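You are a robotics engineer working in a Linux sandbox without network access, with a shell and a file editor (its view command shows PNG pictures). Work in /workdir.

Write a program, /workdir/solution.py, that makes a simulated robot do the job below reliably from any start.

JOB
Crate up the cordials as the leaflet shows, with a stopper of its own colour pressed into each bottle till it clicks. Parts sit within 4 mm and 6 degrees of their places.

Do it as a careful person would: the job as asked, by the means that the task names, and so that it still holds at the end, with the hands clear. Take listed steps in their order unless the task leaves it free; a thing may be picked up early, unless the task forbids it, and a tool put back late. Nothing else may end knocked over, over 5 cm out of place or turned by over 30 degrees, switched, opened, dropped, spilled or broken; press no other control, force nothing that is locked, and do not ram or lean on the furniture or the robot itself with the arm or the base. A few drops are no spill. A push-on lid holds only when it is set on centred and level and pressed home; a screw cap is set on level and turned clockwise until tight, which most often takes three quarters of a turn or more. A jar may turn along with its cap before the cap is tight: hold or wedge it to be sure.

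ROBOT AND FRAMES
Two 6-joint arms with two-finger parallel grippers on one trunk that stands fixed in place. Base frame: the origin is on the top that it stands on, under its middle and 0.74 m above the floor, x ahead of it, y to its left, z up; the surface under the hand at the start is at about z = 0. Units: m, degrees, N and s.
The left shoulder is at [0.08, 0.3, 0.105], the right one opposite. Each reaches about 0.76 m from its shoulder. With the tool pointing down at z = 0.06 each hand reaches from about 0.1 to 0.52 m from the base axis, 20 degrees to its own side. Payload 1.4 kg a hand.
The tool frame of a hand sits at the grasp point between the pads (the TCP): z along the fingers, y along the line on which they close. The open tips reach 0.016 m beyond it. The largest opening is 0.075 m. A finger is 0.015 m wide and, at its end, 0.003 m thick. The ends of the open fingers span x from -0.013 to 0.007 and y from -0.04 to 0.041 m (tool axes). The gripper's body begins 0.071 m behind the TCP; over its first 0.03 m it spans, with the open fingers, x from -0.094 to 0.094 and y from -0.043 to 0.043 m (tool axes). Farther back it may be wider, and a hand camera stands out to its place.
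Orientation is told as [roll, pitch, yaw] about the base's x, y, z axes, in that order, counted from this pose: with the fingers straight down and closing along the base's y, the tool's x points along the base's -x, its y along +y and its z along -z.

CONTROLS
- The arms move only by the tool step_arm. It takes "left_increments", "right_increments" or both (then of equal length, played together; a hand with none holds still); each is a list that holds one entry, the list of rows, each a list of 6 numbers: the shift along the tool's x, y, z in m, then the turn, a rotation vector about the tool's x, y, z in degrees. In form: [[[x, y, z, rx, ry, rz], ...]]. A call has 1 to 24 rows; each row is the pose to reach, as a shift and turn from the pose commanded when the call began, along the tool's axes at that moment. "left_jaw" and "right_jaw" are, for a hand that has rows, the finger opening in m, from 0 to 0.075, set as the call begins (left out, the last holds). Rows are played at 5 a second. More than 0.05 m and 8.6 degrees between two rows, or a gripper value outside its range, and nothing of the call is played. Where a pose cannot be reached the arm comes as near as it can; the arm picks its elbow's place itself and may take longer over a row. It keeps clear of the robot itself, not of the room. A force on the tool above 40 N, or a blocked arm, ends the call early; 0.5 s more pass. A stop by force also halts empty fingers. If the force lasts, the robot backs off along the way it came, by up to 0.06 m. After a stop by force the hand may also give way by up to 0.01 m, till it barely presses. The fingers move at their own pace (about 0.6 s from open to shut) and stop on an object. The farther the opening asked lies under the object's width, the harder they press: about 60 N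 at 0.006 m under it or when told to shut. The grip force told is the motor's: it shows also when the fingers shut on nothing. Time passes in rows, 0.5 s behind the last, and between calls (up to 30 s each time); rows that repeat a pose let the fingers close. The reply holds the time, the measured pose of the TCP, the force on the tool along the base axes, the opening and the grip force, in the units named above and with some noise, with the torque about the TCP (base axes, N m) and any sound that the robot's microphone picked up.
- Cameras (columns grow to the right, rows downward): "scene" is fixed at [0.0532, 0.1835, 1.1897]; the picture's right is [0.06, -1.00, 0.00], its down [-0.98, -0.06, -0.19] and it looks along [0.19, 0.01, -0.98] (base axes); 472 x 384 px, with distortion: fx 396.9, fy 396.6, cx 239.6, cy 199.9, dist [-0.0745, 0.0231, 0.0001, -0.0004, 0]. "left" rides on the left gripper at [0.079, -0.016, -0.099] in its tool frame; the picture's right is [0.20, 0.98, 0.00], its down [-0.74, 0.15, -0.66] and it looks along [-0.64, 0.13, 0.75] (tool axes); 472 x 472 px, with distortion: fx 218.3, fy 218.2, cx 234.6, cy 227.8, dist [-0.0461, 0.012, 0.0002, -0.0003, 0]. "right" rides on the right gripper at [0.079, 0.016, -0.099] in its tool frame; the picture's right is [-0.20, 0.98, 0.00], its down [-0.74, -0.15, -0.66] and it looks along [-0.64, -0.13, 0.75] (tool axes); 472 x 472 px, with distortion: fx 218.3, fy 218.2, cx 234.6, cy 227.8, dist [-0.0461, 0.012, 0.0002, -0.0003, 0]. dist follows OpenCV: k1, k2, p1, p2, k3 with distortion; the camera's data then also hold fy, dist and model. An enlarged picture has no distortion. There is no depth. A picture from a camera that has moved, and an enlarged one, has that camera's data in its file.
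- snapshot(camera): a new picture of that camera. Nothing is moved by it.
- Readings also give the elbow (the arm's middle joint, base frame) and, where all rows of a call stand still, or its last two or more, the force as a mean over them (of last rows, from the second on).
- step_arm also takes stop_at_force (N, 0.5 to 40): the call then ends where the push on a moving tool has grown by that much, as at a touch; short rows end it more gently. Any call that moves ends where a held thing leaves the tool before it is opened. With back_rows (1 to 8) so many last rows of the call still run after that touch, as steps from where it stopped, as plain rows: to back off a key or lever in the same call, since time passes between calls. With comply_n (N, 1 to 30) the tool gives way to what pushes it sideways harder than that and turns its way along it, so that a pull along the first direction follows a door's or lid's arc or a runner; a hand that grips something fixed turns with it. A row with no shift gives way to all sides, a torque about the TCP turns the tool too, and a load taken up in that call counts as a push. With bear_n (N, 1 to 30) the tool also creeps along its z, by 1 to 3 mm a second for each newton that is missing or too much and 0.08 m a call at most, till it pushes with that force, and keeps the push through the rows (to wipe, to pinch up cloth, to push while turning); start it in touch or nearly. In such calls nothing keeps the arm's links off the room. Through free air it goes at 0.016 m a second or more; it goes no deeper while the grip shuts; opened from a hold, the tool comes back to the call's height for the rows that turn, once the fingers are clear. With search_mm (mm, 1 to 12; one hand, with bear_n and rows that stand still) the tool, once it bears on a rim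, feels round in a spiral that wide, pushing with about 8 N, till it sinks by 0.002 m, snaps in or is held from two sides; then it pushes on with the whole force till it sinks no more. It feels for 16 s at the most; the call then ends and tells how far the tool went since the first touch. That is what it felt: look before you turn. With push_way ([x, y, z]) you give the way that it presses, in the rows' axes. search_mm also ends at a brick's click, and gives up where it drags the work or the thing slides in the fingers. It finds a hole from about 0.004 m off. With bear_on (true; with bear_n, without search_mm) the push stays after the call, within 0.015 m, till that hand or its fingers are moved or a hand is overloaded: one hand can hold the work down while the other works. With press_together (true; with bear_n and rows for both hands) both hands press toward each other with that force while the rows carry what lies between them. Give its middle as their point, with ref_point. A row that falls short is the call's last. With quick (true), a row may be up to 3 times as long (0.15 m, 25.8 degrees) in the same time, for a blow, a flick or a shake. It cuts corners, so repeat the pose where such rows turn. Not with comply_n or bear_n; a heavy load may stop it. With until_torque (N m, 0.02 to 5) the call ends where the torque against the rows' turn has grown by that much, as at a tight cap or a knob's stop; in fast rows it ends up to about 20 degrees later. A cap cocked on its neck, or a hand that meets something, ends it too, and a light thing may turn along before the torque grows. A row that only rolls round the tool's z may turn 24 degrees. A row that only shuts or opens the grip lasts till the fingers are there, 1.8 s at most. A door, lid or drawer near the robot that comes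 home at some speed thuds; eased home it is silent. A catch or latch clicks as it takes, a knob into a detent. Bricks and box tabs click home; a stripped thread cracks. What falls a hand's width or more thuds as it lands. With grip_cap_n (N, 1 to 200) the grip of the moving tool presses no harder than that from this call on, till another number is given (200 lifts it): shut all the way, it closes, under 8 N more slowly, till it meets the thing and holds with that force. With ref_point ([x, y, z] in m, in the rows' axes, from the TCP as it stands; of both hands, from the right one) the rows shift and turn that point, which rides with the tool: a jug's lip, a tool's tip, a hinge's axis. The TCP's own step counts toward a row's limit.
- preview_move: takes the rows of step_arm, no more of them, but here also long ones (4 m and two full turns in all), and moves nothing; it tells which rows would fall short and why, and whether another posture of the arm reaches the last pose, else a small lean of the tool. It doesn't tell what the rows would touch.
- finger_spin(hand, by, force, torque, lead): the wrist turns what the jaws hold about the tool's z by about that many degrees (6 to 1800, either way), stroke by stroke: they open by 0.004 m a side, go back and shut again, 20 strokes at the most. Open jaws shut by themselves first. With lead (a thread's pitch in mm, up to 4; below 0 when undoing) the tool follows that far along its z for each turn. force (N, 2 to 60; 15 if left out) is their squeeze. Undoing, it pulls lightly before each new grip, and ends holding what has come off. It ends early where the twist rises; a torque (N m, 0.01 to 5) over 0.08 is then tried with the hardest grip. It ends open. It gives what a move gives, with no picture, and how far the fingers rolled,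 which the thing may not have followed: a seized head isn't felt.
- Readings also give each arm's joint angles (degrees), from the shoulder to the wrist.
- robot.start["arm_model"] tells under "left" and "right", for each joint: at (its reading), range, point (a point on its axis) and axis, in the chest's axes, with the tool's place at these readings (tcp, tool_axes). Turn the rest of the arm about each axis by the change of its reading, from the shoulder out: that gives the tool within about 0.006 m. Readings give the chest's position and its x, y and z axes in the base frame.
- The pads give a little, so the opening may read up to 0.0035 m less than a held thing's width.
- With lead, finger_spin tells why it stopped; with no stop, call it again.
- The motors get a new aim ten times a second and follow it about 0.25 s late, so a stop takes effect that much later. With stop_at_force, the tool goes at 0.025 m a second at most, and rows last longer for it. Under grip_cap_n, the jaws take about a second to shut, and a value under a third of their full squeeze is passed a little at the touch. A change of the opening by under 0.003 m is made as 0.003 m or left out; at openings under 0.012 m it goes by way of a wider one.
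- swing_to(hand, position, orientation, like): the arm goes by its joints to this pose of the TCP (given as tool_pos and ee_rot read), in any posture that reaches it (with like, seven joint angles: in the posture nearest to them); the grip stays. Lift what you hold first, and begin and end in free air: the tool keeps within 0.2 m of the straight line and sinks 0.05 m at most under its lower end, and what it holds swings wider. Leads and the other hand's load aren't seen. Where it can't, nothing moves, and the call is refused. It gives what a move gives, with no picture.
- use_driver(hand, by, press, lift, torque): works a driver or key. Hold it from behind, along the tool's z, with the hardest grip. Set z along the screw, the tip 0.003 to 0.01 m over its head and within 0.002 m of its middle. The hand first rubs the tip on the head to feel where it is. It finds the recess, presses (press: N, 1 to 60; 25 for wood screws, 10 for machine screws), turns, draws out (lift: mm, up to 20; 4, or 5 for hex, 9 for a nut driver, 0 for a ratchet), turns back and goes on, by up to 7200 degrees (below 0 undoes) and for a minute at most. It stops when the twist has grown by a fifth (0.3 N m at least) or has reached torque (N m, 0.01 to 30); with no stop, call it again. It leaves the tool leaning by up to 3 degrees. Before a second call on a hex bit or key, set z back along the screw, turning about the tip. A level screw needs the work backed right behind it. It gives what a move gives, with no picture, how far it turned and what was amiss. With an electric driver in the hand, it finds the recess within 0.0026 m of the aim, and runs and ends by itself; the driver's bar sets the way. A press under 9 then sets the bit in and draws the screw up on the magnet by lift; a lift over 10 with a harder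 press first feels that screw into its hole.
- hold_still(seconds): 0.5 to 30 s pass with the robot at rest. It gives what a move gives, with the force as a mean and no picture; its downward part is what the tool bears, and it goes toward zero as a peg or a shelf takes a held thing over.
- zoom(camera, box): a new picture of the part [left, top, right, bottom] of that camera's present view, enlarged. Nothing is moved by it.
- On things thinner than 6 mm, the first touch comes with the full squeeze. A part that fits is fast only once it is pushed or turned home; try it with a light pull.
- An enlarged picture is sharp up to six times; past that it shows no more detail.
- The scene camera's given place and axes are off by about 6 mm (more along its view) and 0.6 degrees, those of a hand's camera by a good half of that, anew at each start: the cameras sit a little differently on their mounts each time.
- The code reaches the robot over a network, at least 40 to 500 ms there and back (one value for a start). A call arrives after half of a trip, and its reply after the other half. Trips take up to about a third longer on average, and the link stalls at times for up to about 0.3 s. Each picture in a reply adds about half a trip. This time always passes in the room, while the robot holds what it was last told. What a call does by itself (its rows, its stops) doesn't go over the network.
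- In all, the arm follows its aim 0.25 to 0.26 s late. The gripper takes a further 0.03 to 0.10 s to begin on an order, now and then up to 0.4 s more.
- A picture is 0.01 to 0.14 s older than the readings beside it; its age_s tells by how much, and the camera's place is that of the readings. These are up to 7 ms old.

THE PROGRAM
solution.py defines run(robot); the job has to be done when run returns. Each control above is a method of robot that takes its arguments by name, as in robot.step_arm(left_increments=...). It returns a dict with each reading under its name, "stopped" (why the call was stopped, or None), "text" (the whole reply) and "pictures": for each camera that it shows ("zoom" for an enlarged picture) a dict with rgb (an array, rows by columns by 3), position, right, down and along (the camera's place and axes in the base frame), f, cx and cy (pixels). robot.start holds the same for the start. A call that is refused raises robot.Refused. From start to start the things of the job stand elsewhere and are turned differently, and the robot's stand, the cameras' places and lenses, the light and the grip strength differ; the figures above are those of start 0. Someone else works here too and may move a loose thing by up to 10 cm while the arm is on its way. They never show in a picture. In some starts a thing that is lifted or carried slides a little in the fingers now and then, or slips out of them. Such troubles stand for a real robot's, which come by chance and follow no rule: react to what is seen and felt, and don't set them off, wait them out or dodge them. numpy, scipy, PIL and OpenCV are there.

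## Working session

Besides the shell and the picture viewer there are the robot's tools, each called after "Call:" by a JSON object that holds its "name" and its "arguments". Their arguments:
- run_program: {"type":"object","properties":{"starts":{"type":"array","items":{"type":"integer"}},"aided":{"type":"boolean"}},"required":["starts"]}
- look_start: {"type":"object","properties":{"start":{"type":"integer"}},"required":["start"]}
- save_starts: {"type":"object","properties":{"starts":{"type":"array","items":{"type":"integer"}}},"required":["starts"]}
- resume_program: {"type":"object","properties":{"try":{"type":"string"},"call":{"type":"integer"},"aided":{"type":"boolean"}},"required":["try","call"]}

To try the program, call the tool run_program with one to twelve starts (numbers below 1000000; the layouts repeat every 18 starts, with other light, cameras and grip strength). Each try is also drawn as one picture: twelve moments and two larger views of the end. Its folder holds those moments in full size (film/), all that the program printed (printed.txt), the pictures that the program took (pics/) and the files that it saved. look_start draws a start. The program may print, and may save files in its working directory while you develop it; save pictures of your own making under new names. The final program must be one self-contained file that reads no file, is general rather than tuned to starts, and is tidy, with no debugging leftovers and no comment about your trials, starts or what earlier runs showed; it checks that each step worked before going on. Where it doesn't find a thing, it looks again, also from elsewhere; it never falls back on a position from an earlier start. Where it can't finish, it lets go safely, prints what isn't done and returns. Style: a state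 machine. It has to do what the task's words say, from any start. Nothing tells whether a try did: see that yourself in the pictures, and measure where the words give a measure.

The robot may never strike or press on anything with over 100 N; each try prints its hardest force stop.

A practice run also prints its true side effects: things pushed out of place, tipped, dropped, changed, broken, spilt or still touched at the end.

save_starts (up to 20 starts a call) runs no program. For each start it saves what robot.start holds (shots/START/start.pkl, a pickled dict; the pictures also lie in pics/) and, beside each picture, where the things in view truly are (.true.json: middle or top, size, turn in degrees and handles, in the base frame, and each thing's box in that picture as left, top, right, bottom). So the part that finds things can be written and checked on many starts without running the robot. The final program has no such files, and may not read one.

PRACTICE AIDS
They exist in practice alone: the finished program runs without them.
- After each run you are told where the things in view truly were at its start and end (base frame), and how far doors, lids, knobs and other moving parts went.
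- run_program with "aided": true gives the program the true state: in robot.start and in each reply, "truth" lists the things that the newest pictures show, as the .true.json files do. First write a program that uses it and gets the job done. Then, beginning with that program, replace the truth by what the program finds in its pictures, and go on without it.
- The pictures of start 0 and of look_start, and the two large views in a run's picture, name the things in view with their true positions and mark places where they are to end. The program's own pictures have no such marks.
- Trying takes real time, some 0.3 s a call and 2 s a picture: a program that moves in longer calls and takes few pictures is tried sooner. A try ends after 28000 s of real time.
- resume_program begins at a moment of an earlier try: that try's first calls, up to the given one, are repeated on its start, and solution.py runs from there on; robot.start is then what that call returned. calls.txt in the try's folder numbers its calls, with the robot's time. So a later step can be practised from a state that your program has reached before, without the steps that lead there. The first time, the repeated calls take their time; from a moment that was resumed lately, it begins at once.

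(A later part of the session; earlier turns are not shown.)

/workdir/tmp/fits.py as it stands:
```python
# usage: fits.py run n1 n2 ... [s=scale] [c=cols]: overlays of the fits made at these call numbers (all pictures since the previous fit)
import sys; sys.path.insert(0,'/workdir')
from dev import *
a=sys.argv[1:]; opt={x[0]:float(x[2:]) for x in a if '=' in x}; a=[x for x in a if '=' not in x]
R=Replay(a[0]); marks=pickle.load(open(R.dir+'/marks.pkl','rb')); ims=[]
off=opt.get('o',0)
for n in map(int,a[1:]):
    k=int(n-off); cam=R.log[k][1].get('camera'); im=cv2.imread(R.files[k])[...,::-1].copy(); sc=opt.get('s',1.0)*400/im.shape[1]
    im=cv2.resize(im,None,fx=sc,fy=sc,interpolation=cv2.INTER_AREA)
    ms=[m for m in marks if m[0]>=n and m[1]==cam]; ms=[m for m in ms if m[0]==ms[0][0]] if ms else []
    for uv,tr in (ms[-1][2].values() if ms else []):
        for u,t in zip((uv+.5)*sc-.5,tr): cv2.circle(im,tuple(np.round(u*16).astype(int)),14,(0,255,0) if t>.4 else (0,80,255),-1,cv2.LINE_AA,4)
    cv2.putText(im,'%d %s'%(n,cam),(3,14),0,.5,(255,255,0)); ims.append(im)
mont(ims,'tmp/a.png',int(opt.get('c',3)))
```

```bash
cd /workdir; cat src/look.py
```

```text
from survey import *

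# ---------------------------------------------------------------- getting about and looking

HOME = np.radians([0, -15, -25, -15, 0, 0])
ABOVE_BOTTLES, ABOVE_ALL = 0.2, 0.29


def sample_points(thing):
    """A few points spread over a thing's outside."""
    corners = np.concatenate([solid.corners for solid in thing.shape.solids])
    return apply(thing.pose, corners[::max(len(corners) // 12, 1)])


def trust_in(thing, fits):
    """The trust in each sample of a thing, and of what rides on it, in the fits to some views."""
    return np.concatenate([o.trust for outlines in fits for t, o in outlines.items() if t.rides_on(thing)] + [[0]])


def merit_of(trust):
    return (trust - 0.25).sum()


class Pilot:
    """Takes the arms from place to place through free air."""

    def __init__(self, rig):
        self.rig = rig

    def space(self, arm, floor=0.0, robot_balls=None):
        things = [thing for thing in self.rig.known() if not (arm.load and thing.rides_on(arm.load))]
        robot_balls = np.r_[self.rig.stand_balls(), self.rig.other(arm).balls()] if robot_balls is None else robot_balls
        return Space(arm, things, robot_balls, self.rig.FAR_X, floor)

    def ascent(self, arm, q, height):
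        """Postures from q straight up, the tool leaning out as far as it must, till the hand is above a height."""
        space, T, path, extra = self.space(arm), forward(arm.foot.value, q), [q], 0.0
        while (arm_balls(link_frames(space.foot, path[-1]), arm.on_tool())[BASE_COUNT:] @ [0, 0, 1, -1]).min() < height:
            T, leans = lifted(T, 0.02), extra + np.arange(0, 14) * DEG
            Q = space.solve(pose(T[:3, 3]) @ turn(2, q[0]) @ turn(1, -leans) @ turn(2, -q[0]) @ pose(R=T[:3, :3]))
            if np.isnan(Q).all():
                break
            k = np.isnan(Q[:, 0]).argmin()
            extra = leans[k]
            path.append(Q[k])

    def rise(self, arm):
        """Lifts a hand clear of all that may stand on the table, before any of it is known."""
        path = self.ascent(arm, arm.joints, ABOVE_ALL)
        if len(path) > 1:
            arm.follow(path, 0.02)

    def overhead(self, arm, q):
        """A posture over q that is clear of the bottles, as far as there is room."""
        path = self.ascent(arm, q, ABOVE_BOTTLES)
        room = self.space(arm).clearance(path, arm.on_tool())
        return path[np.flatnonzero(room >= min(room[0], 0.02))[-1]]

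    def route(self, arm, q, jaw=None, floor=0.0):
        upright = arm.load.place.value[:3, :3] @ arm.load.pose[2, :3] if arm.load and self.keeps_level(arm, q) else None
        for margin, effort in ((0.025, 60), (0.014, 300), (0.009, 700))[:2 if floor else 3]:
            router = Router(self.space(arm, floor), arm.on_tool(jaw or 0.0), self.rig.rng, upright, margin)
            path = router.route(arm.joints, q, effort)
            if path is not None:
                return path
            upright = upright if arm.load and arm.load.kind == "bottle" else None
        return None

    @staticmethod
    def keeps_level(arm, q):
        """Whether what the arm holds is to stay as it is against the vertical."""
        return forward(arm.foot.value, q)[2, :3] @ arm.pose[2, :3] > np.cos(12 * DEG)

    def go(self, arm, q, jaw=None):
        """Takes an arm to a posture. The other one steps aside where it bars the way."""
        path, other = self.route(arm, q, jaw), self.rig.other(arm)
        if path is None and other.load is None:
            aside = self.route(other, HOME + np.eye(6)[0] * SIDE[other.hand] * 50 * DEG)
            if aside is not None:
                other.follow(aside)
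                path = self.route(arm, q, jaw)
        if path is None:
            raise Trouble(f"the {arm.hand} arm finds no free way")
        arm.follow(path, 0.025 if arm.load else 0.04, jaw)
        if arm.distance_to(forward(arm.foot.value, q)) > 0.02:
            arm.regain()
            raise Trouble(f"the {arm.hand} arm has not arrived")

    def climb(self, arm):
        """Takes an empty hand straight up over the bottles, as far as there is room."""
        path = self.ascent(arm, arm.joints, ABOVE_BOTTLES)
        room = self.space(arm).clearance(path, arm.on_tool())
        path = path[:(room < min(room[0], 0.008) - 0.001).argmax() or None]
        if len(path) > 1:
            arm.follow(path, 0.04)

    def fly(self, arm, q, jaw=None):
        self.climb(arm)
        self.go(arm, q, jaw)


class Lookout:
    """Puts the cameras where they see what matters, and holds the belief against their pictures."""
    ENOUGH_FIXES = 5  # a fix is a picture from a hand that fits the known things, and so tells the errors of its arm

    def __init__(self, rig, pilot, survey):
        self.rig, self.pilot, self.survey = rig, pilot, survey
        self.fixes = dict.fromkeys(HANDS, 0)

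    def high_postures(self, arm, floor, count, robot_balls=None):
        """Free postures at random."""
        Q = self.rig.rng.uniform([-115, -60, -55, -100, -50, -80], [115, 70, 45, -8, 50, 80], (count, 6)) * DEG
        Q[:, 0] = Q[:, 0] * 0.85 - 15 * DEG * SIDE[arm.hand]
        Q[:, 3] = np.clip(self.rig.rng.uniform(-75, 25, count) * DEG - Q[:, 1] - Q[:, 2], -120 * DEG, -8 * DEG)
        space = self.pilot.space(arm, floor, robot_balls)
        return Q[(space.slack(Q) > 0) & (space.clearance(Q, hand_balls(arm.hand, OPEN)) >= space.NEAR)]

    def shade(self, arm, Q, X):
        """For each posture: which points the arm would hide from the scene camera."""
        balls = arm_balls(link_frames(arm.foot.value, Q), PALM_BALLS[::3] + [0, 0, 0, 0.025])
        return np.array([behind_balls(self.rig.scene.value[:3, 3], X, b) for b in balls])

    def sight(self, arm, Q, X, balls):
        """For each posture: how near its camera would see each point, as one over the distance."""
        lens = self.rig.lenses[arm.hand]
        own = moved_balls(inv(arm.mount.value), finger_balls(OPEN)[::2] * [1, 1, 1, 1.5])
        cameras, seen = forward(arm.foot.value, Q) @ arm.mount.value, []
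        for C, Y in zip(cameras, apply(inv(cameras), X)):
            ok = (Y[:, 2] > 0.12) & lens.shows(lens.project(Y), 25)
            if ok.any():
                ok[ok] = ~behind_balls(np.zeros(3), Y[ok], own) & ~behind_balls(C[:3, 3], X[ok], balls)
            seen.append(ok / np.maximum(norm(Y), 0.25))
        return np.array(seen)

    def uncover(self, arm):
        """Moves an arm to where it hides the least from the scene camera."""
        grid = np.meshgrid(range(-120, 121, 15), (-45, -30, -15, 0), (-40, -20, 0, 20))
        swivel, shoulder, elbow = (angles.ravel() * DEG for angles in grid)
        Q = np.c_[swivel, shoulder, elbow, np.clip(-60 * DEG - shoulder - elbow, -2, -0.15), np.zeros((len(swivel), 2))]
        Q = Q[self.pilot.space(arm, ABOVE_ALL - 0.02).clearance(Q, arm.on_tool()) > 0.025]
        if len(Q):
            hides = self.shade(arm, Q, TABLE_POINTS) @ self.survey.chances / self.survey.chances.sum()
            best = Q[np.argsort(hides + 0.01 * travel(Q - arm.joints))[:4]]
            routes = (self.pilot.route(arm, q, floor=self.floor) for q in best)
            path = next((path for path in routes if path is not None), None)
            if path is not None:
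                arm.follow(path, 0.04)

    @property
    def floor(self):
        """The height over which no thing can be in the way that has not been found."""
        return (ABOVE_BOTTLES if self.survey.leaflet.found else ABOVE_ALL - 0.02) - 0.02

    def tour(self, arm, count):
        """Looks at the table from postures that are unlike each other, which also tells the errors of the arm."""
        rig, survey = self.rig, self.survey
        Q = self.high_postures(arm, self.floor + 0.02, 4000)
        apart, balls = np.full(len(Q), 1.0), rig.other(arm).balls()
        for _ in range(count if len(Q) else 0):
            things = [thing for thing in rig.known() if thing.kind not in ("leaflet", "rack")]
            X, weights = [thing.middle for thing in things], [1 + 4 * (thing in survey.unproven) for thing in things]
            if survey.missing():
                X += list(TABLE_POINTS[rig.rng.choice(len(TABLE_POINTS), 30, p=survey.chances / survey.chances.sum())])
                weights += [0.5 if self.fixes[arm.hand] < 3 else 2] * 30
            worth = self.sight(arm, Q, np.array(X), balls) @ weights
            k = np.argmax(np.sqrt(worth / (worth.max() + 1e-9)) * apart - 0.05 * travel(Q - arm.joints))
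            apart = np.minimum(apart, norm((Q - Q[k]) * [0.8, 0.8, 0.8, 0.8, 1, 0.7]))
            path = self.pilot.route(arm, Q[k], floor=self.floor)
            if path is not None:
                arm.follow(path, 0.04)
                paints = self.watch(rig.picture(arm.hand), arm.hand)
                if paints and survey.missing():
                    survey.search(paints)

    def hunt(self):
        """Looks for all that is missing, with the scene camera and with those of the free hands."""
        survey, arms = self.survey, [arm for arm in self.rig.arms.values() if not arm.load]
        sought = set(survey.missing())
        for attempt in range(5):
            if attempt == 3:
                survey.refuted.clear()
            for step in (self.pilot.climb, self.uncover):
                for arm in arms:
                    step(arm)
            survey.search(self.watch(survey.whole_scene(), "scene"))
            for arm in arms:
                calibrated = self.fixes[arm.hand] >= self.ENOUGH_FIXES
                if not calibrated or survey.missing() or survey.unproven and attempt:
                    self.tour(arm, 3 if calibrated else 7)
            for thing in survey.loose():
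                if thing.found and thing in sought and survey.likenesses(thing):
                    self.check(thing)
                if thing.flavour and thing in survey.unproven and attempt == 1:
                    survey.lose(thing)
            sought, doubted = set(survey.missing()), survey.unproven.intersection(survey.loose())
            if not sought and min(self.fixes.values()) >= self.ENOUGH_FIXES and (attempt or not doubted):
                return

    def stand_by(self, arm, busy, X, also):
        """Posts an arm clear of the other one's busy postures, with its camera on the points X."""
        other, stand = self.rig.other(arm), self.rig.stand_balls()
        balls = arm_balls(link_frames(other.foot.value, busy), PALM_BALLS[::3] + [0, 0, 0, 0.025])
        Q = self.high_postures(arm, ABOVE_BOTTLES - 0.02, 2500, stand)
        if self.pilot.space(arm, ABOVE_BOTTLES - 0.04, stand).clearance(arm.joints[None], arm.on_tool())[0] > 0.015:
            Q = np.r_[[arm.joints], Q]
        if not len(Q):
            raise Trouble(f"the {arm.hand} arm finds no room")
        own = arm_balls(link_frames(arm.foot.value, Q), hand_balls(arm.hand, OPEN)[::4])[:, FIXED_COUNT:]
        gaps = np.min([ball_gaps(own, posed).min(1) for posed in balls], 0) + 0.015 * (travel(Q - arm.joints) < 0.001)
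        Q = Q[gaps >= min(0.075, gaps.max() - 0.008)]
        rays = unit(X.mean(0) - (forward(arm.foot.value, Q) @ arm.mount.value)[:, :3, 3])
        across = norm(np.cross(rays, unit(X.mean(0) - self.rig.scene.value[:3, 3])))
        worth = np.sqrt(self.sight(arm, Q, X, balls[-1]).mean(1) / 3) * (0.4 + 0.6 * across) * (rays[:, 2] < -0.2)
        Q, worth = Q[worth >= np.sort(worth)[-80:][0]], worth[worth >= np.sort(worth)[-80:][0]]
        worth -= self.shade(arm, Q, X).mean(1) + 0.3 * self.shade(arm, Q, also).mean(1)
        q = Q[np.argmax(worth + 0.15 * (travel(Q - arm.joints) < 0.001))]
        if travel(q - arm.joints) > 0.001:
            self.pilot.fly(arm, q, OPEN)

    def verdict(self, thing, outlines, paints):
        """Whether a view bears a thing's pose out (1), gainsays it (-1) or can't tell (0)."""
        def judged(value, low, high):
            return int(value > high) - int(value < low)

        parts, votes = [thing] if thing.flavour else self.survey.family(thing), 0
        for part in parts:
            if part.flavour:
                seen, match = paints.agreement(part, self.rig.known(), self.rig.balls())
                samples = len(outlines[part].edge) if part in outlines else 0
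                edges = np.clip(3 * (outlines[part].support - 0.3), -0.4, 0.6) if samples > 25 else 0
                if seen > 0.25:
                    votes += judged(match + edges, -0.2, 0.2)
                elif part is thing and samples > 40:
                    votes += judged(edges, -0.35, 0.1)
        wood = np.concatenate([outlines[part].trust for part in parts if part in outlines and not part.flavour] + [[]])
        return int(np.sign(votes + (2 * judged(wood.mean(), 0.3, 0.45) if len(wood) > 15 else 0)))

    def watch(self, view, camera):
        """Holds the loose things against a wide view. Returns its paints, unless the camera could not be placed."""
        rig, survey, saved = self.rig, self.survey, self.rig.belief.save()
        outlines, paints = rig.fit(view), Paints(view, rig)
        verdicts = {thing: self.verdict(thing, outlines, paints) for thing in survey.loose() if thing.found}
        if camera in HANDS and sum(verdicts.values()) < (2 if self.fixes[camera] < 3 else 0):
            rig.belief.restore(saved)
            paints = None
            if self.fixes[camera] < self.ENOUGH_FIXES:
                return None
        elif camera in HANDS:
            self.fixes[camera] += 1
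            survey.unproven -= {thing for thing, verdict in verdicts.items() if verdict > 0}
        for thing, verdict in verdicts.items():
            if verdict < 0 and not survey.often_lost(thing):
                self.check(thing)
        return paints

    def check(self, thing):
        """Takes a closer look at a loose thing, and loses it where that does not bear it out."""
        verdicts = self.look([thing], [name for name in CAMERAS if self.fixes.get(name, 1)], thorough=True)[thing]
        if min(verdicts, default=0) < 0 and sum(verdicts) < (thing in self.survey.unproven):
            self.survey.lose(thing)

    def all_in_place(self, cameras):
        """Whether the loose things still are where they were."""
        missing = len(self.survey.missing())
        for name in cameras:
            self.watch(self.rig.picture(name), name)
        return len(self.survey.missing()) == missing

    def close_views(self, things, cameras, X):
        """Enlarged views of the points X, from those cameras that would show any of the things."""
        rig, views = self.rig, []
        parts = [part for thing in things for part in self.survey.family(thing)]
        for name in cameras:
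            lens = rig.lenses[name]
            ahead = X[apply(inv(lens.camera()[0]), X)[:, 2] > 0.03]
            shown = [len(Outline(lens, part, rig.known(), rig.balls()).edge) for part in parts]
            if len(ahead) and max(shown, default=0) >= 6:
                views.append(rig.picture_of(name, (ahead[:, None] + corners(*[(-0.014, 0.014)] * 3)).reshape(-1, 3)))
        return views

    def better_pose(self, thing, views, fits, thorough):
        """A pose, beyond the doubt that there was, which the views bear out clearly better; or None."""
        trust = trust_in(thing, fits)
        guesses = [(T, 0.3) for T in self.survey.likenesses(thing)] if thorough else []
        held = thing.bearer in self.rig.arms.values()
        if held and thing.kind == "stopper" and len(views) > 1 and trust.mean() < 0.68:
            guesses += [(T, 0.2) for T in self.survey.depths(thing)]
        if held and trust.mean() < (0.5 if thing.flavour else 0.66):
            guesses += [(thing.pose, scale) for scale in (1, 1.5, 2, 3)]
            guesses += [(T, 1) for T in self.survey.slides(thing) if trust.mean() < 0.35]
        elif trust.mean() < 0.6:
            guesses += [(thing.pose, 1)]
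        trials = [self.survey.trial(thing, T, scale, views) for T, scale in guesses]
        best, T = max(trials, key=lambda trial: merit_of(trial[0]), default=(trust, None))
        return T if merit_of(best) > max(1.2 * merit_of(trust), 0) + 3 else None

    def look(self, things, cameras, X=None, thorough=False):
        """Fits the belief to enlarged pictures of some things. Returns the verdicts on each and on what bears it."""
        rig, X = self.rig, np.concatenate([sample_points(thing) for thing in things]) if X is None else X
        views = self.close_views(things, cameras, X)
        things = list(dict.fromkeys([thing.root for thing in things] + things))
        for thing in things:
            thing.loosen(0.15)
        saved, fits = rig.belief.save(), [rig.fit(view) for view in views]
        for thing in things:
            T = self.better_pose(thing, views, fits, thorough)
            if T is not None:
                fitted, T = rig.belief.save(), inv(thing.bearer.pose) @ T if thing.bearer else T
                rig.belief.restore(saved)
                self.survey.suppose(thing, thing.bearer.pose @ T if thing.bearer else T, 0.5)
                supposed, refits = rig.belief.save(), [rig.fit(view) for view in views]
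                if merit_of(trust_in(thing, refits)) > merit_of(trust_in(thing, fits)):
                    saved, fits = supposed, refits
                else:
                    rig.belief.restore(fitted)
        paints = [Paints(view, rig) for view in views]
        return {thing: [self.verdict(thing, *shown) for shown in zip(fits, paints)] for thing in things}
```

```bash
cd /workdir; ./lg 025_start84 280 345 | grep -v "fit scene 0" | cut -c1-190 | head -90
```

```text
 282 go right [-65. -17. -13. -14. 45. -58.] miss [-0.5 -0.8 -3.8]
 283 go left [ -66. 39. -54. -13. 1. -110.] miss [ 1.7 -1.1 0.6]
 284 TRUTH NEW stopper block [ 245. -200. 9.] -90.0 0
 285 fit left 0.79 0.48 0.68 0.56 0.47 0.40 0.38 0.38 0.51 0.55 0.66 0.41 0.68
 286 go left [ -67. 49. -37. -23. 1. -110.] miss [-1.4 0.9 1.7]
 286 REACH
 287 fit left stopper n44 s0.60 err[13.4 13.4 0.4] tilt 63.8/64
 288 glide l miss [-3.7 1. -1.3] push 0.0 F [-2. 6. -2.] jaw 52.0 tilt 0.5
 289 glide l miss [-0.3 1.1 -2. ] push 0.0 F [-2. 6. -1.] jaw 52.0 tilt 0.6
 290 glide l miss [ 0.3 1.4 -0.5] push 0.0 F [1. 0. 2.] jaw 52.0 tilt 0.5
 291 glide l miss [ 0.4 1.3 -0.8] push 0.0 F [ 1. -2. -1.] jaw 52.0 tilt 0.4
 292 glide l miss [ 0.1 1.1 -0.9] push 0.0 F [ 1. -1. -0.] jaw 52.0 tilt 0.4
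 293 glide l miss [ 0.5 0.1 -1.7] push 0.0 F [ 2. -2. -0.] jaw 52.0 tilt 0.2
 293 GRASP
 294 LIFT
 295 glide l miss [ 0.1 -0.4 0.2] h 19.2 push 0.0 F [-0. 1. -2.] jaw 29.0 tilt 0.4
 296 fit left stopper n39 s0.40 err[12.9 13.6 -0.3] tilt 66.1/64 miss [-145.7 -427. 19.8]
 296 BETTER plum stopper [-2.7 0.2 8.6 -1.1 4.4 -0.3] err[12.9 13.6 -0.3] tilt 66.1/64
 296 fit left stopper n41 s0.51 err[21.9 13.8 2.7] tilt 62.3/64 miss [-136.2 -426.6 22. ]
 296 NEG plum stopper left seen 0.55 match -0.83 n41 s0.51 err[21.9 13.8 2.7] tilt 62.3/64
 296 TROUBLE the plum stopper is not seen in the fingers
 296 RECOVER
 296 LIFT
 297 glide l miss [ 0.6 -0.4 -0.7] h 23.3 push 0.0 F [ 1. 0. -1.] jaw 29.0 tilt 0.1
 298 fit left stopper n41 s0.45 err[21.3 14.1 2.9] tilt 62.4/64 miss [-136.9 -426.4 22.2]
 298 NEG plum stopper left seen 0.61 match -0.86 n41 s0.45 err[21.3 14.1 2.9] tilt 62.4/64
 298 TROUBLE the plum stopper is not seen in the fingers
 298 RECOVER
 298 LIFT
 299 glide l miss [ 1.3 -0.8 -0.5] h 23.7 push 0.0 F [ 0. -2. -1.] jaw 29.0 tilt 0.2
 300 fit left stopper n43 s0.47 err[21.6 13.9 3.1] tilt 62.1/64 miss [-136.5 -426.5 23.3]
 300 NEG plum stopper left seen 0.62 match -0.97 n43 s0.47 err[21.6 13.9 3.1] tilt 62.1/64
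 300 TROUBLE the plum stopper is not seen in the fingers
 300 RECOVER
 300 LIFT
 301 glide l miss [ 1.2 -0.8 1.6] h 26.9 push 0.0 F [ 1. -1. -2.] jaw 29.0 tilt 0.1
 302 fit left stopper n44 s0.41 err[21.2 13.6 2.9] tilt 62.4/64 miss [-136.9 -426.8 26.1]
 302 NEG plum stopper left seen 0.70 match -0.85 n44 s0.41 err[21.2 13.6 2.9] tilt 62.4/64
 303 CARRY
 306 go left [ 9. 11. 22. -50. 9. 25.] miss [-0.5 -1. 0.7]
 306 ALIGN
 308 fit left 0.34
 309 fit left stopper n66 s0.34 err[-8.3 12.8 -2.6] tilt 90.2/91 miss [-0.8 -0.6 32.4]
 310 glide l miss [0.1 0.4 0.7] h 20.7 push 0.0 F [ 0. -0. 2.] jaw 29.0 tilt 0.3
 311 fit left stopper n67 s0.30 err[-8.8 13.1 -2.3] tilt 89.7/91 miss [-0.3 0.7 20.6]
 311 BETTER plum stopper [ 4.1 0. -8. 0.2 -4.7 0. ] err[-8.8 13.1 -2.3] tilt 89.7/91
 311 fit left stopper n52 s0.58 err[-0.6 18.5 -0.7] tilt 93.4/91 miss [ 7.8 6.1 23.1]
 312 glide l miss [0.8 0.2 0. ] h 20.0 push 0.0 F [-4. -0. -1.] jaw 29.0 tilt 0.1
 313 glide l miss [-0.3 -0.3 -0.1] h 19.9 push 0.0 F [ 1. 1. -0.] jaw 29.0 tilt 0.3
 314 fit left stopper n58 s0.70 err[-0.8 17.2 -0.8] tilt 89.9/87 miss [-0.4 -0.1 20.1]
 314 LOWER
 315 glide l miss [-0.5 -0.2 0.2] h 15.4 push 0.0 F [0. 1. 2.] jaw 29.0 tilt 0.0
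 316 glide l miss [-1.1 -0.1 -0.3] h 9.8 push 0.0 F [-0. -0. 1.] jaw 29.0 tilt 0.0
 317 glide l miss [-0.5 0.1 -0.3] h 4.9 push 0.0 F [-1. -0. 1.] jaw 29.0 tilt 0.1
 318 glide l miss [-0.4 0.1 -0.3] h -0.2 push 0.0 F [-0. 0. 1.] jaw 29.0 tilt 0.1
 319 glide l miss [-0.6 0.1 3.6] h -1.3 push 0.0 F [-1. -0. 4.] jaw 29.0 tilt 0.1
 320 glide l miss [-0.5 0.5 8.4] h -1.4 push 0.0 F [ 1. -0. 9.] jaw 29.0 tilt 0.1
 321 glide l miss [ 0.6 -0.1 3. ] h -0.5 push 5.0 F [0. 0. 9.] jaw 29.0 tilt 0.3
 321 RELEASE
 322 glide l miss [-0.3 -0.4 0. ] h -0.4 push 0.1 F [ 0. 0. -1.] jaw 29.0 tilt 0.1
 324 glide l miss [-0.8 -0.1 -1.5] push 0.0 F [-1. -0. -3.] jaw 51.9 tilt 0.1
 324 VERIFY
 326 fit left stopper n74 s0.58 err[-1.4 15.9 -0. ] tilt 89.5/90
 326 fit scene stopper n20 s0.83 err[ 2.1 16.5 -0.2] tilt 88.8/90
 326 BETTER plum stopper [ 0.3 -0.1 0. 0.7 -0.5 -179.9] err[ 2.1 16.5 -0.2] tilt 88.8/90
 326 fit left stopper n71 s0.61 err[-0.5 15.9 -0.1] tilt 89.5/90
 326 fit scene stopper n20 s0.68 err[ 2.3 17. -0.1] tilt 90.1/90
 326 CHOOSE
 326 APPROACH apple bottle [ 497.1 -507.2 82.4] right lean 44 [ 0. 0. 153.] price 1.1 to [ 419.4 -213.9 7.9]
 329 go left [-38. 28. -25. -61. -20. -52.] miss [2. 1.8 6.5]
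 330 go right [-25. 25. -31. -38. 1. 1.] miss [-2.2 -2.1 5.5]
 332 fit right 0.36 0.39
 333 go right [-25. 22. -18. -49. 1. 1.] miss [ 0.6 1.5 -1.9]
 333 REACH
 334 fit right bottle n135 s0.50 err[19.5 14.6 -0.6] tilt 0.0/0
 335 glide r miss [0.3 1. 0. ] push 0.0 F [-1. 1. -3.] jaw 55.9 tilt 0.2
 336 glide r miss [0.7 0.1 0.4] push 0.0 F [ 4. -3. 1.] jaw 55.9 tilt 0.4
 337 fit right bottle n125 s0.60 err[18.4 14.9 -0.5] tilt 0.0/0
 338 glide r miss [ 0.5 0.7 -2.4] push 0.0 F [ 4. -2. 1.] jaw 55.9 tilt 0.2
 339 glide r miss [0.7 0.5 0.3] push 0.0 F [ 0. 0. -2.] jaw 55.9 tilt 0.1
 339 GRASP
 340 LIFT
 341 glide r miss [ 1.8 -1.6 2.3] h 21.4 push 0.0 F [-4. 3. -7.] jaw 26.2 tilt 0.5
 342 fit right bottle n115 s0.57 err[18. 14. -0.2] tilt 0.7/1 miss [ 77.2 -296. 21.5]
 343 CARRY
 345 go right [ 3. 5. -16. -26. 27. 31.] miss [ 0.6 -0.2 0.7]
 345 ALIGN
```

```bash
cd /workdir; ./lg 025_start84 780 872 | grep -v "fit scene 0" | cut -c1-190 | head -100
```

```text
 781 go right [ 72. 41. -53. -31. 8. 11.] miss [-1.8 0.4 1.7]
 783 fit right 
 784 go right [ 72. 46. -29. -49. 8. 11.] miss [-0.8 0.4 3.7]
 784 REACH
 785 fit right stopper n66 s0.36 err[-1.4 38.8 0.2] tilt 88.9/0
 785 BETTER plum stopper [-0.4 -0.5 -0.2 -1.4 1.6 -0.5] err[-1.4 38.8 0.2] tilt 88.9/0
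 785 fit right stopper n67 s0.39 err[-1.8 38.5 0.2] tilt 90.7/0
 786 glide r miss [-2. 0.4 0.7] push 0.0 F [2. 6. 0.] jaw 52.0 tilt 0.3
 787 glide r miss [-0.4 0.5 -0.6] push 0.0 F [-1. 2. 1.] jaw 52.0 tilt 0.2
 788 glide r miss [0.7 0.4 3.1] push 0.0 F [-0. 0. 1.] jaw 52.0 tilt 0.5
 789 fit right stopper n57 s0.23 err[-1.8 38.5 0.2] tilt 90.7/0
 790 glide r miss [-0.2 0.2 1.7] push 0.0 F [-2. -4. -1.] jaw 52.0 tilt 0.2
 790 GRASP
 791 LIFT
 792 glide r miss [-0.1 1. -2.8] h -119.1 push 0.0 F [ 0. -1. -3.] jaw 28.3 tilt 0.2
 793 fit right stopper n47 s0.23 err[-3.5 37.3 0.8] tilt 90.6/0 miss [-152.5 534.7 -119.1]
 794 CARRY
 797 go right [ -26. -11. 26. -28. 53. -106.] miss [0.7 1.4 0.1]
 797 ALIGN
 801 fit right stopper n48 s0.05 err[ 12.9 17. -21. ] tilt 1.1/90 | bottle n79 s0.40 err[11.4 12.7 -0.9] tilt 0.2/0 miss [ 1.9 2.2 33.3]
 801 fit left stopper n25 s0.03 err[ 13. 17. -21.] tilt 1.1/90 | bottle n18 s0.63 err[11.6 12.8 -0.8] tilt 0.2/0 miss [ 1.8 2.1 33.3]
 801 fit scene stopper n20 s0.09 err[ 13.1 17.4 -20.9] tilt 1.1/90 | bottle n31 s0.36 err[12.5 14.3 -0.9] tilt 0.2/0 miss [ 1.1 0.9 33.4]
 801 NEG plum stopper left seen 0.35 match -0.91 n25 s0.03 err[ 13.1 17.4 -20.9] tilt 1.1/90
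 802 glide r miss [-1.3 1.3 0.7] h 21.7 push 0.0 F [1. 1. 2.] jaw 28.3 tilt 0.3
 803 glide r miss [ 0.7 -0.3 0.8] h 21.8 push 0.0 F [-1. 3. -2.] jaw 28.3 tilt 0.2
 806 fit right stopper n47 s0.05 err[ 13.3 17.5 -20.8] tilt 0.3/90 | bottle n47 s0.37 err[12.1 13.7 -0.9] tilt 0.2/0 miss [ 2.5 -0.2 21.6]
 806 fit left stopper n27 s0.04 err[ 13.4 17.6 -20.7] tilt 0.3/90 | bottle n16 s0.63 err[12.2 13.9 -0.9] tilt 0.2/0 miss [ 2.5 -0.3 21.6]
 806 fit scene stopper n20 s0.05 err[ 14. 17.7 -20.7] tilt 0.3/90 | bottle n33 s0.41 err[12.7 14. -0.9] tilt 0.1/0 miss [ 2.5 -0.3 21.7]
 806 NEG plum stopper left seen 0.35 match -0.99 n27 s0.04 err[ 14. 17.7 -20.7] tilt 0.3/90
 807 glide r miss [-0.2 0.9 -0.4] h 20.6 push 0.0 F [ 2. -2. 2.] jaw 28.3 tilt 0.3
 808 glide r miss [-0.3 -0.2 -0. ] h 21.0 push 0.0 F [-1. 4. -1.] jaw 28.3 tilt 0.2
 808 LOWER
 809 glide r miss [-0.3 -0.4 0.2] h 16.2 push 0.0 F [ 0. -0. 1.] jaw 28.3 tilt 0.2
 810 glide r miss [ 0.4 -0.8 0.1] h 11.0 push 0.0 F [-0. -2. 2.] jaw 28.3 tilt 0.4
 811 glide r miss [ 0.8 -1.1 0.3] h 3.3 push 0.0 F [-1. -1. 0.] jaw 28.3 tilt 0.2
 812 glide r miss [ 0.4 -0.9 0.1] h -1.9 push 0.0 F [-0. -1. 1.] jaw 28.3 tilt 0.1
 813 glide r miss [ 0.4 -0.4 1.4] h -5.6 push 0.0 F [ 1. -2. 4.] jaw 28.3 tilt 0.3
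 814 glide r miss [2.3 0.5 6.4] h -5.6 push 0.0 F [ 0. -3. 5.] jaw 28.3 tilt 1.5
 815 glide r miss [1.4 1. 3.7] h -4.0 push 5.0 F [ 1. -1. 5.] jaw 28.3 tilt 1.2
 815 PRESS
 818 STOPPED stopped in row 12 (right hand): the arm was blocked (hand on something outside); the commanded pose is now the measured one
 819 RELEASE
 820 glide r miss [ 0.1 -0.6 -0.2] h -3.9 push 0.1 F [-0. -1. -0.] jaw 28.3 tilt 0.1
 822 glide r miss [ 0.1 -0.9 -0.2] push 0.0 F [-0. -0. -2.] jaw 52.4 tilt 0.3
 822 VERIFY
 825 fit right stopper n58 s0.26 err[ 8.1 9.7 -10.7] tilt 1.1/80
 825 fit left stopper n19 s0.10 err[ 8.1 9.7 -10.7] tilt 1.1/80
 825 fit scene stopper n24 s0.11 err[ 8.5 9.2 -10.7] tilt 1.1/80
 825 TROUBLE the plum stopper did not click
 825 RECOVER
 827 CHOOSE
 827 APPROACH plum stopper [ 351.5 -262.8 172.3] right lean 36 [ 0. 0. 27.] price 0.9 to [ 351.8 -263. 158.1]
 828 go left [-42. 10. -8. -55. -38. 11.] miss [ 3.7 2.6 -1. ]
 830 go right [ 4. -12. 6. -29. 5. 9.] miss [-1.8 -1.1 -0.7]
 832 fit right 0.70 0.30 0.80 0.16 0.21 0.23 0.23 0.52 0.48 0.47 0.20 0.50 0.32 0.45 0.22 0.51
 833 go right [ 4. -12. 6. -29. 5. 9.] miss [ 0.9 -1. -0.2]
 833 REACH
 834 fit right stopper n53 s0.14 err[ 8.9 9.3 -10.7] tilt 1.1/80
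 835 glide r miss [0.3 0.5 0.1] push 0.0 F [ 2. -0. 1.] jaw 52.4 tilt 0.5
 836 fit right stopper n56 s0.09 err[ 9. 9.7 -10.6] tilt 1.1/80
 836 GRASP
 837 LOWER
 838 glide r miss [2. 1. 4.7] h -0.9 push 0.0 F [2. 1. 3.] jaw 30.6 tilt 0.9
 839 glide r miss [ 7.1 0.7 10.2] h -0.3 push 0.0 F [0. 1. 5.] jaw 30.6 tilt 2.8
 840 glide r miss [1.6 0.9 2.8] h 0.5 push 5.0 F [-2. 0. 4.] jaw 30.6 tilt 0.8
 840 PRESS
 843 STOPPED stopped in row 15 (right hand): the force on the tool passed its limit at 40 N (the readings are from after the stop); the commanded pose is now the m
 844 RELEASE
 845 glide r miss [-0.2 -0.1 -0. ] h -0.3 push 0.1 F [-1. 0. 0.] jaw 30.6 tilt 0.1
 847 glide r miss [ 0.8 0. -1.6] push 0.0 F [-3. -0. -4.] jaw 51.6 tilt 0.2
 847 VERIFY
 849 fit right stopper n55 s0.34 err[ 8.9 11. -7.2] tilt 0.7/79
 849 fit left stopper n55 s0.23 err[ 8.4 10.5 -7.2] tilt 0.8/79
 849 BETTER crate [ 0.3 -0.8 0.1 -0. 0. 0.5] err[11.5 16.8 -0.3] tilt 0.1/0
 849 fit right stopper n53 s0.34 err[ 8.8 10.9 -6.8] tilt 1.3/79
 849 fit left stopper n55 s0.23 err[ 8.3 10.9 -6.8] tilt 1.3/79
 849 TROUBLE the plum stopper did not click
 849 RECOVER
 850 CHOOSE
 850 APPROACH plum stopper [ 352.3 -261.1 176.2] right lean 36 [ 0. 0. 27.] price 2.5 to [ 352.2 -262.6 158.3]
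 851 go right [ -1. -9. 3. -25. 19. 31.] miss [ 0.6 0.4 -1. ]
 853 fit right 0.58 0.59 0.40 0.77 0.23 0.31 0.26 0.34 0.60 0.55 0.42 0.45 0.34 0.28 0.60
 854 go right [ -1. -9. 3. -25. 19. 31.] miss [ 0.7 -0.2 -0.6]
 854 REACH
 855 fit right stopper n55 s0.28 err[11. 10.3 -6.8] tilt 1.3/79
 856 glide r miss [-1.8 -0.2 -0.6] push 0.0 F [-1. 0. 0.] jaw 51.6 tilt 0.7
 857 fit right stopper n55 s0.22 err[10. 10.2 -6.8] tilt 1.2/79
 857 GRASP
 858 LOWER
 859 glide r miss [2.9 2.5 4.7] h 3.9 push 0.0 F [-0. 1. 3.] jaw 30.9 tilt 1.0
 860 glide r miss [5.8 2.5 9.8] h 4.0 push 0.0 F [1. 1. 6.] jaw 30.9 tilt 1.9
 861 glide r miss [2.8 1.7 2.8] h 4.8 push 5.0 F [-1. 1. 5.] jaw 30.9 tilt 0.7
 861 PRESS
 865 STOPPED stopped in row 11 (right hand): the force on the tool passed its limit at 43 N (the readings are from after the stop); the commanded pose is now the m
 866 RELEASE
 867 glide r miss [-0.2 0. 0.1] h 4.5 push 0.1 F [ 1. 0. -0.] jaw 30.7 tilt 0.1
 869 glide r miss [ 0.4 0.1 -0.4] push 0.0 F [-2. -1. -2.] jaw 51.7 tilt 0.2
 869 VERIFY
 871 fit right stopper n55 s0.25 err[ 7.2 9.5 -10.2] tilt 0.1/79
 871 fit left stopper n47 s0.21 err[ 6.6 8.7 -10.2] tilt 0.1/79
```

```bash
cd /workdir; grep -n "plum stopper" runs/025_start84/log.txt | awk -F: '$1>395 && $1<960' | cut -c1-200; ./py tmp/fits.py 025_start84 287 296 314 326 785 789 793 801 825 s=0.8 c=4
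```

```text
401: 326  594s   BETTER plum stopper [   0.3   -0.1    0.     0.7   -0.5 -179.9] err[ 2.1 16.5 -0.2] tilt 88.8/90
658: 546  976s APPROACH plum stopper [ 268.3 -427.5   14.3] right lean 36 [ 0.  0. 27.] price 0.7 to [ 425.9 -154.1  158.3]
681: 566 1016s   BETTER plum stopper [-1.8  0.1  0.7 -0.5  0.8  0.2] err[11.1 19.5 -0.7] tilt 0.7/2
891: 737 1335s APPROACH plum stopper [393.4 373.9  14.6] left lean -40 [ 0.   0.  27.3] price 8.9 to [200.5 229.9   0. ]
930: 770 1403s APPROACH plum stopper [200.7 232.3  14.5] right lean 36 [ 0.  0. 27.] price 0.8 to [ 352.4 -261.9  158.1]
938: 779 1426s   BETTER plum stopper [-34.8 -12.2  15.2 -11.7  89.6  11.6] err[-1.2 13.3 -0.5] tilt 0.0/0
941: 779 1426s APPROACH plum stopper [203.  259.9  15.2] right lean -55 [ 0.   0.  27.7] price 3.9 to [ 352.5 -262.   158.1]
948: 785 1437s   BETTER plum stopper [-0.4 -0.5 -0.2 -1.4  1.6 -0.5] err[-1.4 38.8  0.2] tilt 88.9/0
```

View /workdir/tmp/a.png

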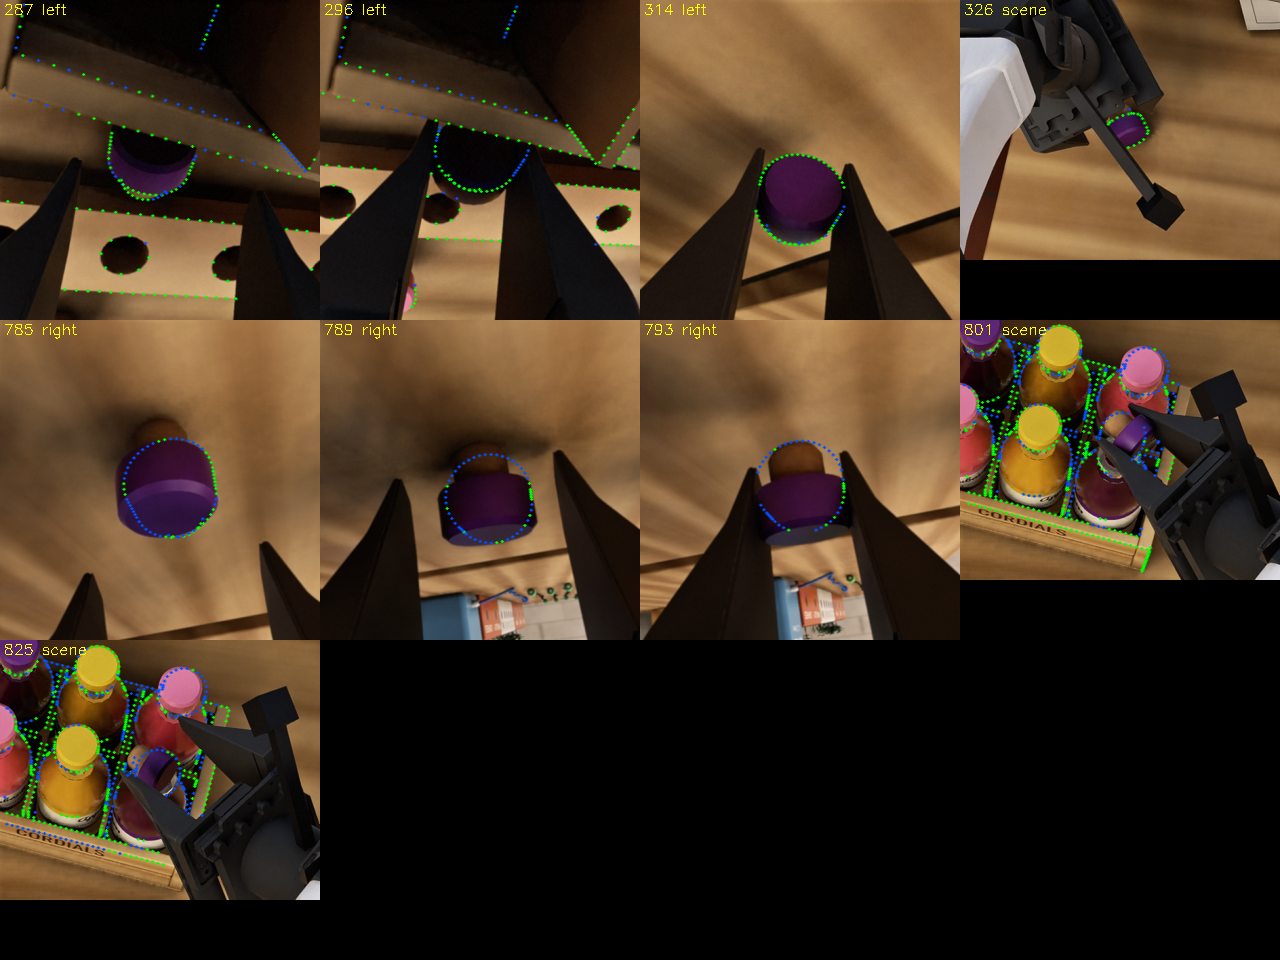

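```bash
cd /workdir; ./lg 025_start84 737 785 | cut -c1-190 | grep -v glide
```

```text
 737 fit right stopper n52 s0.63 err[12.1 16.6 -1.9] tilt 0.6/0
 737 fit left stopper n33 s0.57 err[10.9 16.5 -1.4] tilt 0.6/0
 737 CHOOSE
 737 APPROACH plum stopper [393.4 373.9 14.6] left lean -40 [ 0. 0. 27.3] price 8.9 to [200.5 229.9 0. ]
 738 go right [ 34. -22. 1. -19. 41. 75.] miss [ 1.9 0.4 -0.4]
 740 go left [ -1. -13. 17. -45. 27. 26.] miss [-1. 0.2 -1.9]
 741 fit scene 0.69 0.53 0.48 0.35 0.42 0.53 0.34 0.33 0.42 0.47 0.70 0.07 0.06 0.41
 742 fit left 
 743 go left [ -1. -8. 51. -83. 27. 26.] miss [ 0.1 1.2 -0.4]
 743 REACH
 744 fit left stopper n57 s0.72 err[-3.5 19.6 -0.3] tilt 89.1/90
 746 fit left stopper n58 s0.75 err[-4.3 19.7 -0. ] tilt 88.7/90
 747 GRASP
 748 LIFT
 750 fit left stopper n49 s0.52 err[-5.3 19.7 0.1] tilt 88.0/90 miss [202. 154.2 39.6]
 751 fit scene 0.69 0.54 0.47 0.32 0.43 0.53 0.41 0.31 0.41 0.75 0.10 0.06 0.41
 751 CARRY
 753 go left [-67. 5. 41. -19. 28. -45.] miss [ 0.9 -0.2 -0.2]
 753 ALIGN
 754 fit scene 0.69 0.54 0.48 0.32 0.41 0.53 0.41 0.31 0.44 0.77 0.08 0.06 0.43
 755 fit left 0.46
 756 fit left stopper n49 s0.75 err[-1. 12.7 0.2] tilt 0.7/2 miss [-0.3 -1.4 30.7]
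 759 fit left stopper n45 s0.78 err[-0.3 12.5 0.3] tilt 0.5/2 miss [-1.9 -0.4 19.8]
 760 LOWER
 766 RELEASE
 769 VERIFY
 770 fit left stopper n58 s0.96 err[-1.3 13.3 -0.5] tilt 0.0/0
 770 CHOOSE
 770 APPROACH plum stopper [200.7 232.3 14.5] right lean 36 [ 0. 0. 27.] price 0.8 to [ 352.4 -261.9 158.1]
 773 go left [-87. -33. -5. -30. -43. 35.] miss [ 1.2 -0.3 -1.2]
 775 go right [ 73. 40. -55. -27. 0. -0.] miss [3.9 0.9 1.8]
 776 fit scene 0.69 0.55 0.43 0.41 0.41 0.41 0.52 0.26 0.39 0.52 0.49 0.86 0.12 0.05 0.38 0.04
 777 fit right 
 778 go right [ 73. 39. -18. -56. -0. -0.] miss [-0.4 -0.2 1. ]
 778 REACH
 779 fit right stopper n71 s0.12 err[-1.2 13.3 -0.5] tilt 0.0/0
 779 BETTER plum stopper [-34.8 -12.2 15.2 -11.7 89.6 11.6] err[-1.2 13.3 -0.5] tilt 0.0/0
 779 fit right stopper n57 s0.27 err[ 1. 40.9 0.2] tilt 88.9/0
 779 CHOOSE
 779 APPROACH plum stopper [203. 259.9 15.2] right lean -55 [ 0. 0. 27.7] price 3.9 to [ 352.5 -262. 158.1]
 781 go right [ 72. 41. -53. -31. 8. 11.] miss [-1.8 0.4 1.7]
 782 fit scene 0.68 0.56 0.46 0.42 0.38 0.42 0.53 0.25 0.33 0.43 0.50 0.86 0.11 0.05 0.35 0.04
 783 fit right 
 784 go right [ 72. 46. -29. -49. 8. 11.] miss [-0.8 0.4 3.7]
 784 REACH
 785 fit right stopper n66 s0.36 err[-1.4 38.8 0.2] tilt 88.9/0
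 785 BETTER plum stopper [-0.4 -0.5 -0.2 -1.4 1.6 -0.5] err[-1.4 38.8 0.2] tilt 88.9/0
 785 fit right stopper n67 s0.39 err[-1.8 38.5 0.2] tilt 90.7/0
```

```bash
cd /workdir; cat tmp/fits.py; cat tmp/ck.py; cat tmp/recorder.py; ls runs/025_start84/ck | tr '\n' ' '
```

```text
# usage: fits.py run n1 n2 ... [s=scale] [c=cols]: overlays of the fits made at these call numbers (all pictures since the previous fit)
import sys; sys.path.insert(0,'/workdir')
from dev import *
a=sys.argv[1:]; opt={x[0]:float(x[2:]) for x in a if '=' in x}; a=[x for x in a if '=' not in x]
R=Replay(a[0]); marks=pickle.load(open(R.dir+'/marks.pkl','rb')); ims=[]
off=opt.get('o',0)
for n in map(int,a[1:]):
    k=int(n-off); cam=R.log[k][1].get('camera'); im=cv2.imread(R.files[k])[...,::-1].copy(); sc=opt.get('s',1.0)*400/im.shape[1]
    im=cv2.resize(im,None,fx=sc,fy=sc,interpolation=cv2.INTER_AREA)
    ms=[m for m in marks if m[0]>=n and m[1]==cam]; ms=[m for m in ms if m[0]==ms[0][0]] if ms else []
    for uv,tr in (ms[-1][2].values() if ms else []):
        for u,t in zip((uv+.5)*sc-.5,tr): cv2.circle(im,tuple(np.round(u*16).astype(int)),14,(0,255,0) if t>.4 else (0,80,255),-1,cv2.LINE_AA,4)
    cv2.putText(im,'%d %s'%(n,cam),(3,14),0,.5,(255,255,0)); ims.append(im)
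mont(ims,'tmp/a.png',int(opt.get('c',3)))
import sys,os,io,zlib,glob; sys.path.insert(0,'/workdir')
from dev import *
import job as J
from job import *
np.set_printoptions(precision=3,suppress=True,linewidth=190)
class _U(pickle.Unpickler):
    def persistent_load(s,n): return getattr(J,n)
def load(run,n):
    fs=sorted(glob.glob('/workdir/runs/%s/ck/*.pkl'%run)); fn=[f for f in fs if int(f[-8:-4])<=n][-1]
    name,b=pickle.load(open(fn,"rb")); j=_U(io.BytesIO(zlib.decompress(b))).load()
    for t in j.rig.things: t.__dict__.setdefault("seated",False); t.__dict__.setdefault("failed_ways",[])
    if j.leg: j.leg.__dict__.setdefault("slant",np.eye(4))
    j.survey.__dict__.setdefault("losses",[])
    return j
class Stop(Exception): pass
DOUBT=Stopper.size_doubt
def replay_to(run,ck_run,n,call,base=0):
    """Replays from a checkpoint till the look that ends at this call. Returns the job, and the views of that look."""
    j=load(ck_run,n); R=Replay(run); R.k=n-base; j.rig.robot=R; f=Lookout.close_views; out=[]
    def g(s,*a):
        v=f(s,*a)
        if R.k+base>=call: out.append(v); raise Stop
        return v
    Lookout.close_views=g
    name=pickle.load(open('/workdir/runs/%s/ck/%04d.pkl'%(ck_run,n),'rb'))[0]; state=getattr(j,name)
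    try:
        while True: state=state()
    except Stop: pass
    finally: Lookout.close_views=f
    return j,out[0]


# ---- dev recorder
import pickle as _pickle, time as _time, traceback as _tb
class _Rec:
    def __init__(s, robot):
        s._r = robot; s.start = robot.start; s.Refused = robot.Refused; s.log = [('start', {}, robot.start)]
    def __getattr__(s, name):
        def f(**kw):
            try: r = getattr(s._r, name)(**kw)
            except s.Refused as e:
                s.log.append((name, kw, str(e))); raise
            c = dict(r); c['pictures'] = {k: {a: b for a, b in p.items() if a != 'rgb'} for k, p in r.get('pictures', {}).items()}
            s.log.append((name, kw, c)); return r
        return f
_run = run
def run(robot):
    r = _Rec(robot); t = _time.process_time()
    try: _run(r)
    except Exception as e: print('CRASH', repr(e), [(f.name, f.lineno) for f in _tb.extract_tb(e.__traceback__) if f.name not in ('g', 'f', 'run')])
    finally:
        _pickle.dump(r.log, open('rec.pkl', 'wb')); print('calls', len(r.log), 'cpu %.0f' % (_time.process_time() - t))
0004.pkl 0063.pkl 0085.pkl 0130.pkl 0186.pkl 0233.pkl 0279.pkl 0296.pkl 0298.pkl 0300.pkl 0326.pkl 0373.pkl 0413.pkl 0456.pkl 0497.pkl 0546.pkl 0586.pkl 0626.pkl 0662.pkl 0700.pkl 0737.pkl 0770.pkl 0779.pkl 0825.pkl 0827.pkl 0849.pkl 0850.pkl 0871.pkl 0872.pkl 0891.pkl 0892.pkl 0916.pkl 0918.pkl 0940.pkl 0941.pkl 1071.pkl 1078.pkl 1179.pkl 1185.pkl 1187.pkl 1304.pkl 1376.pkl 
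```

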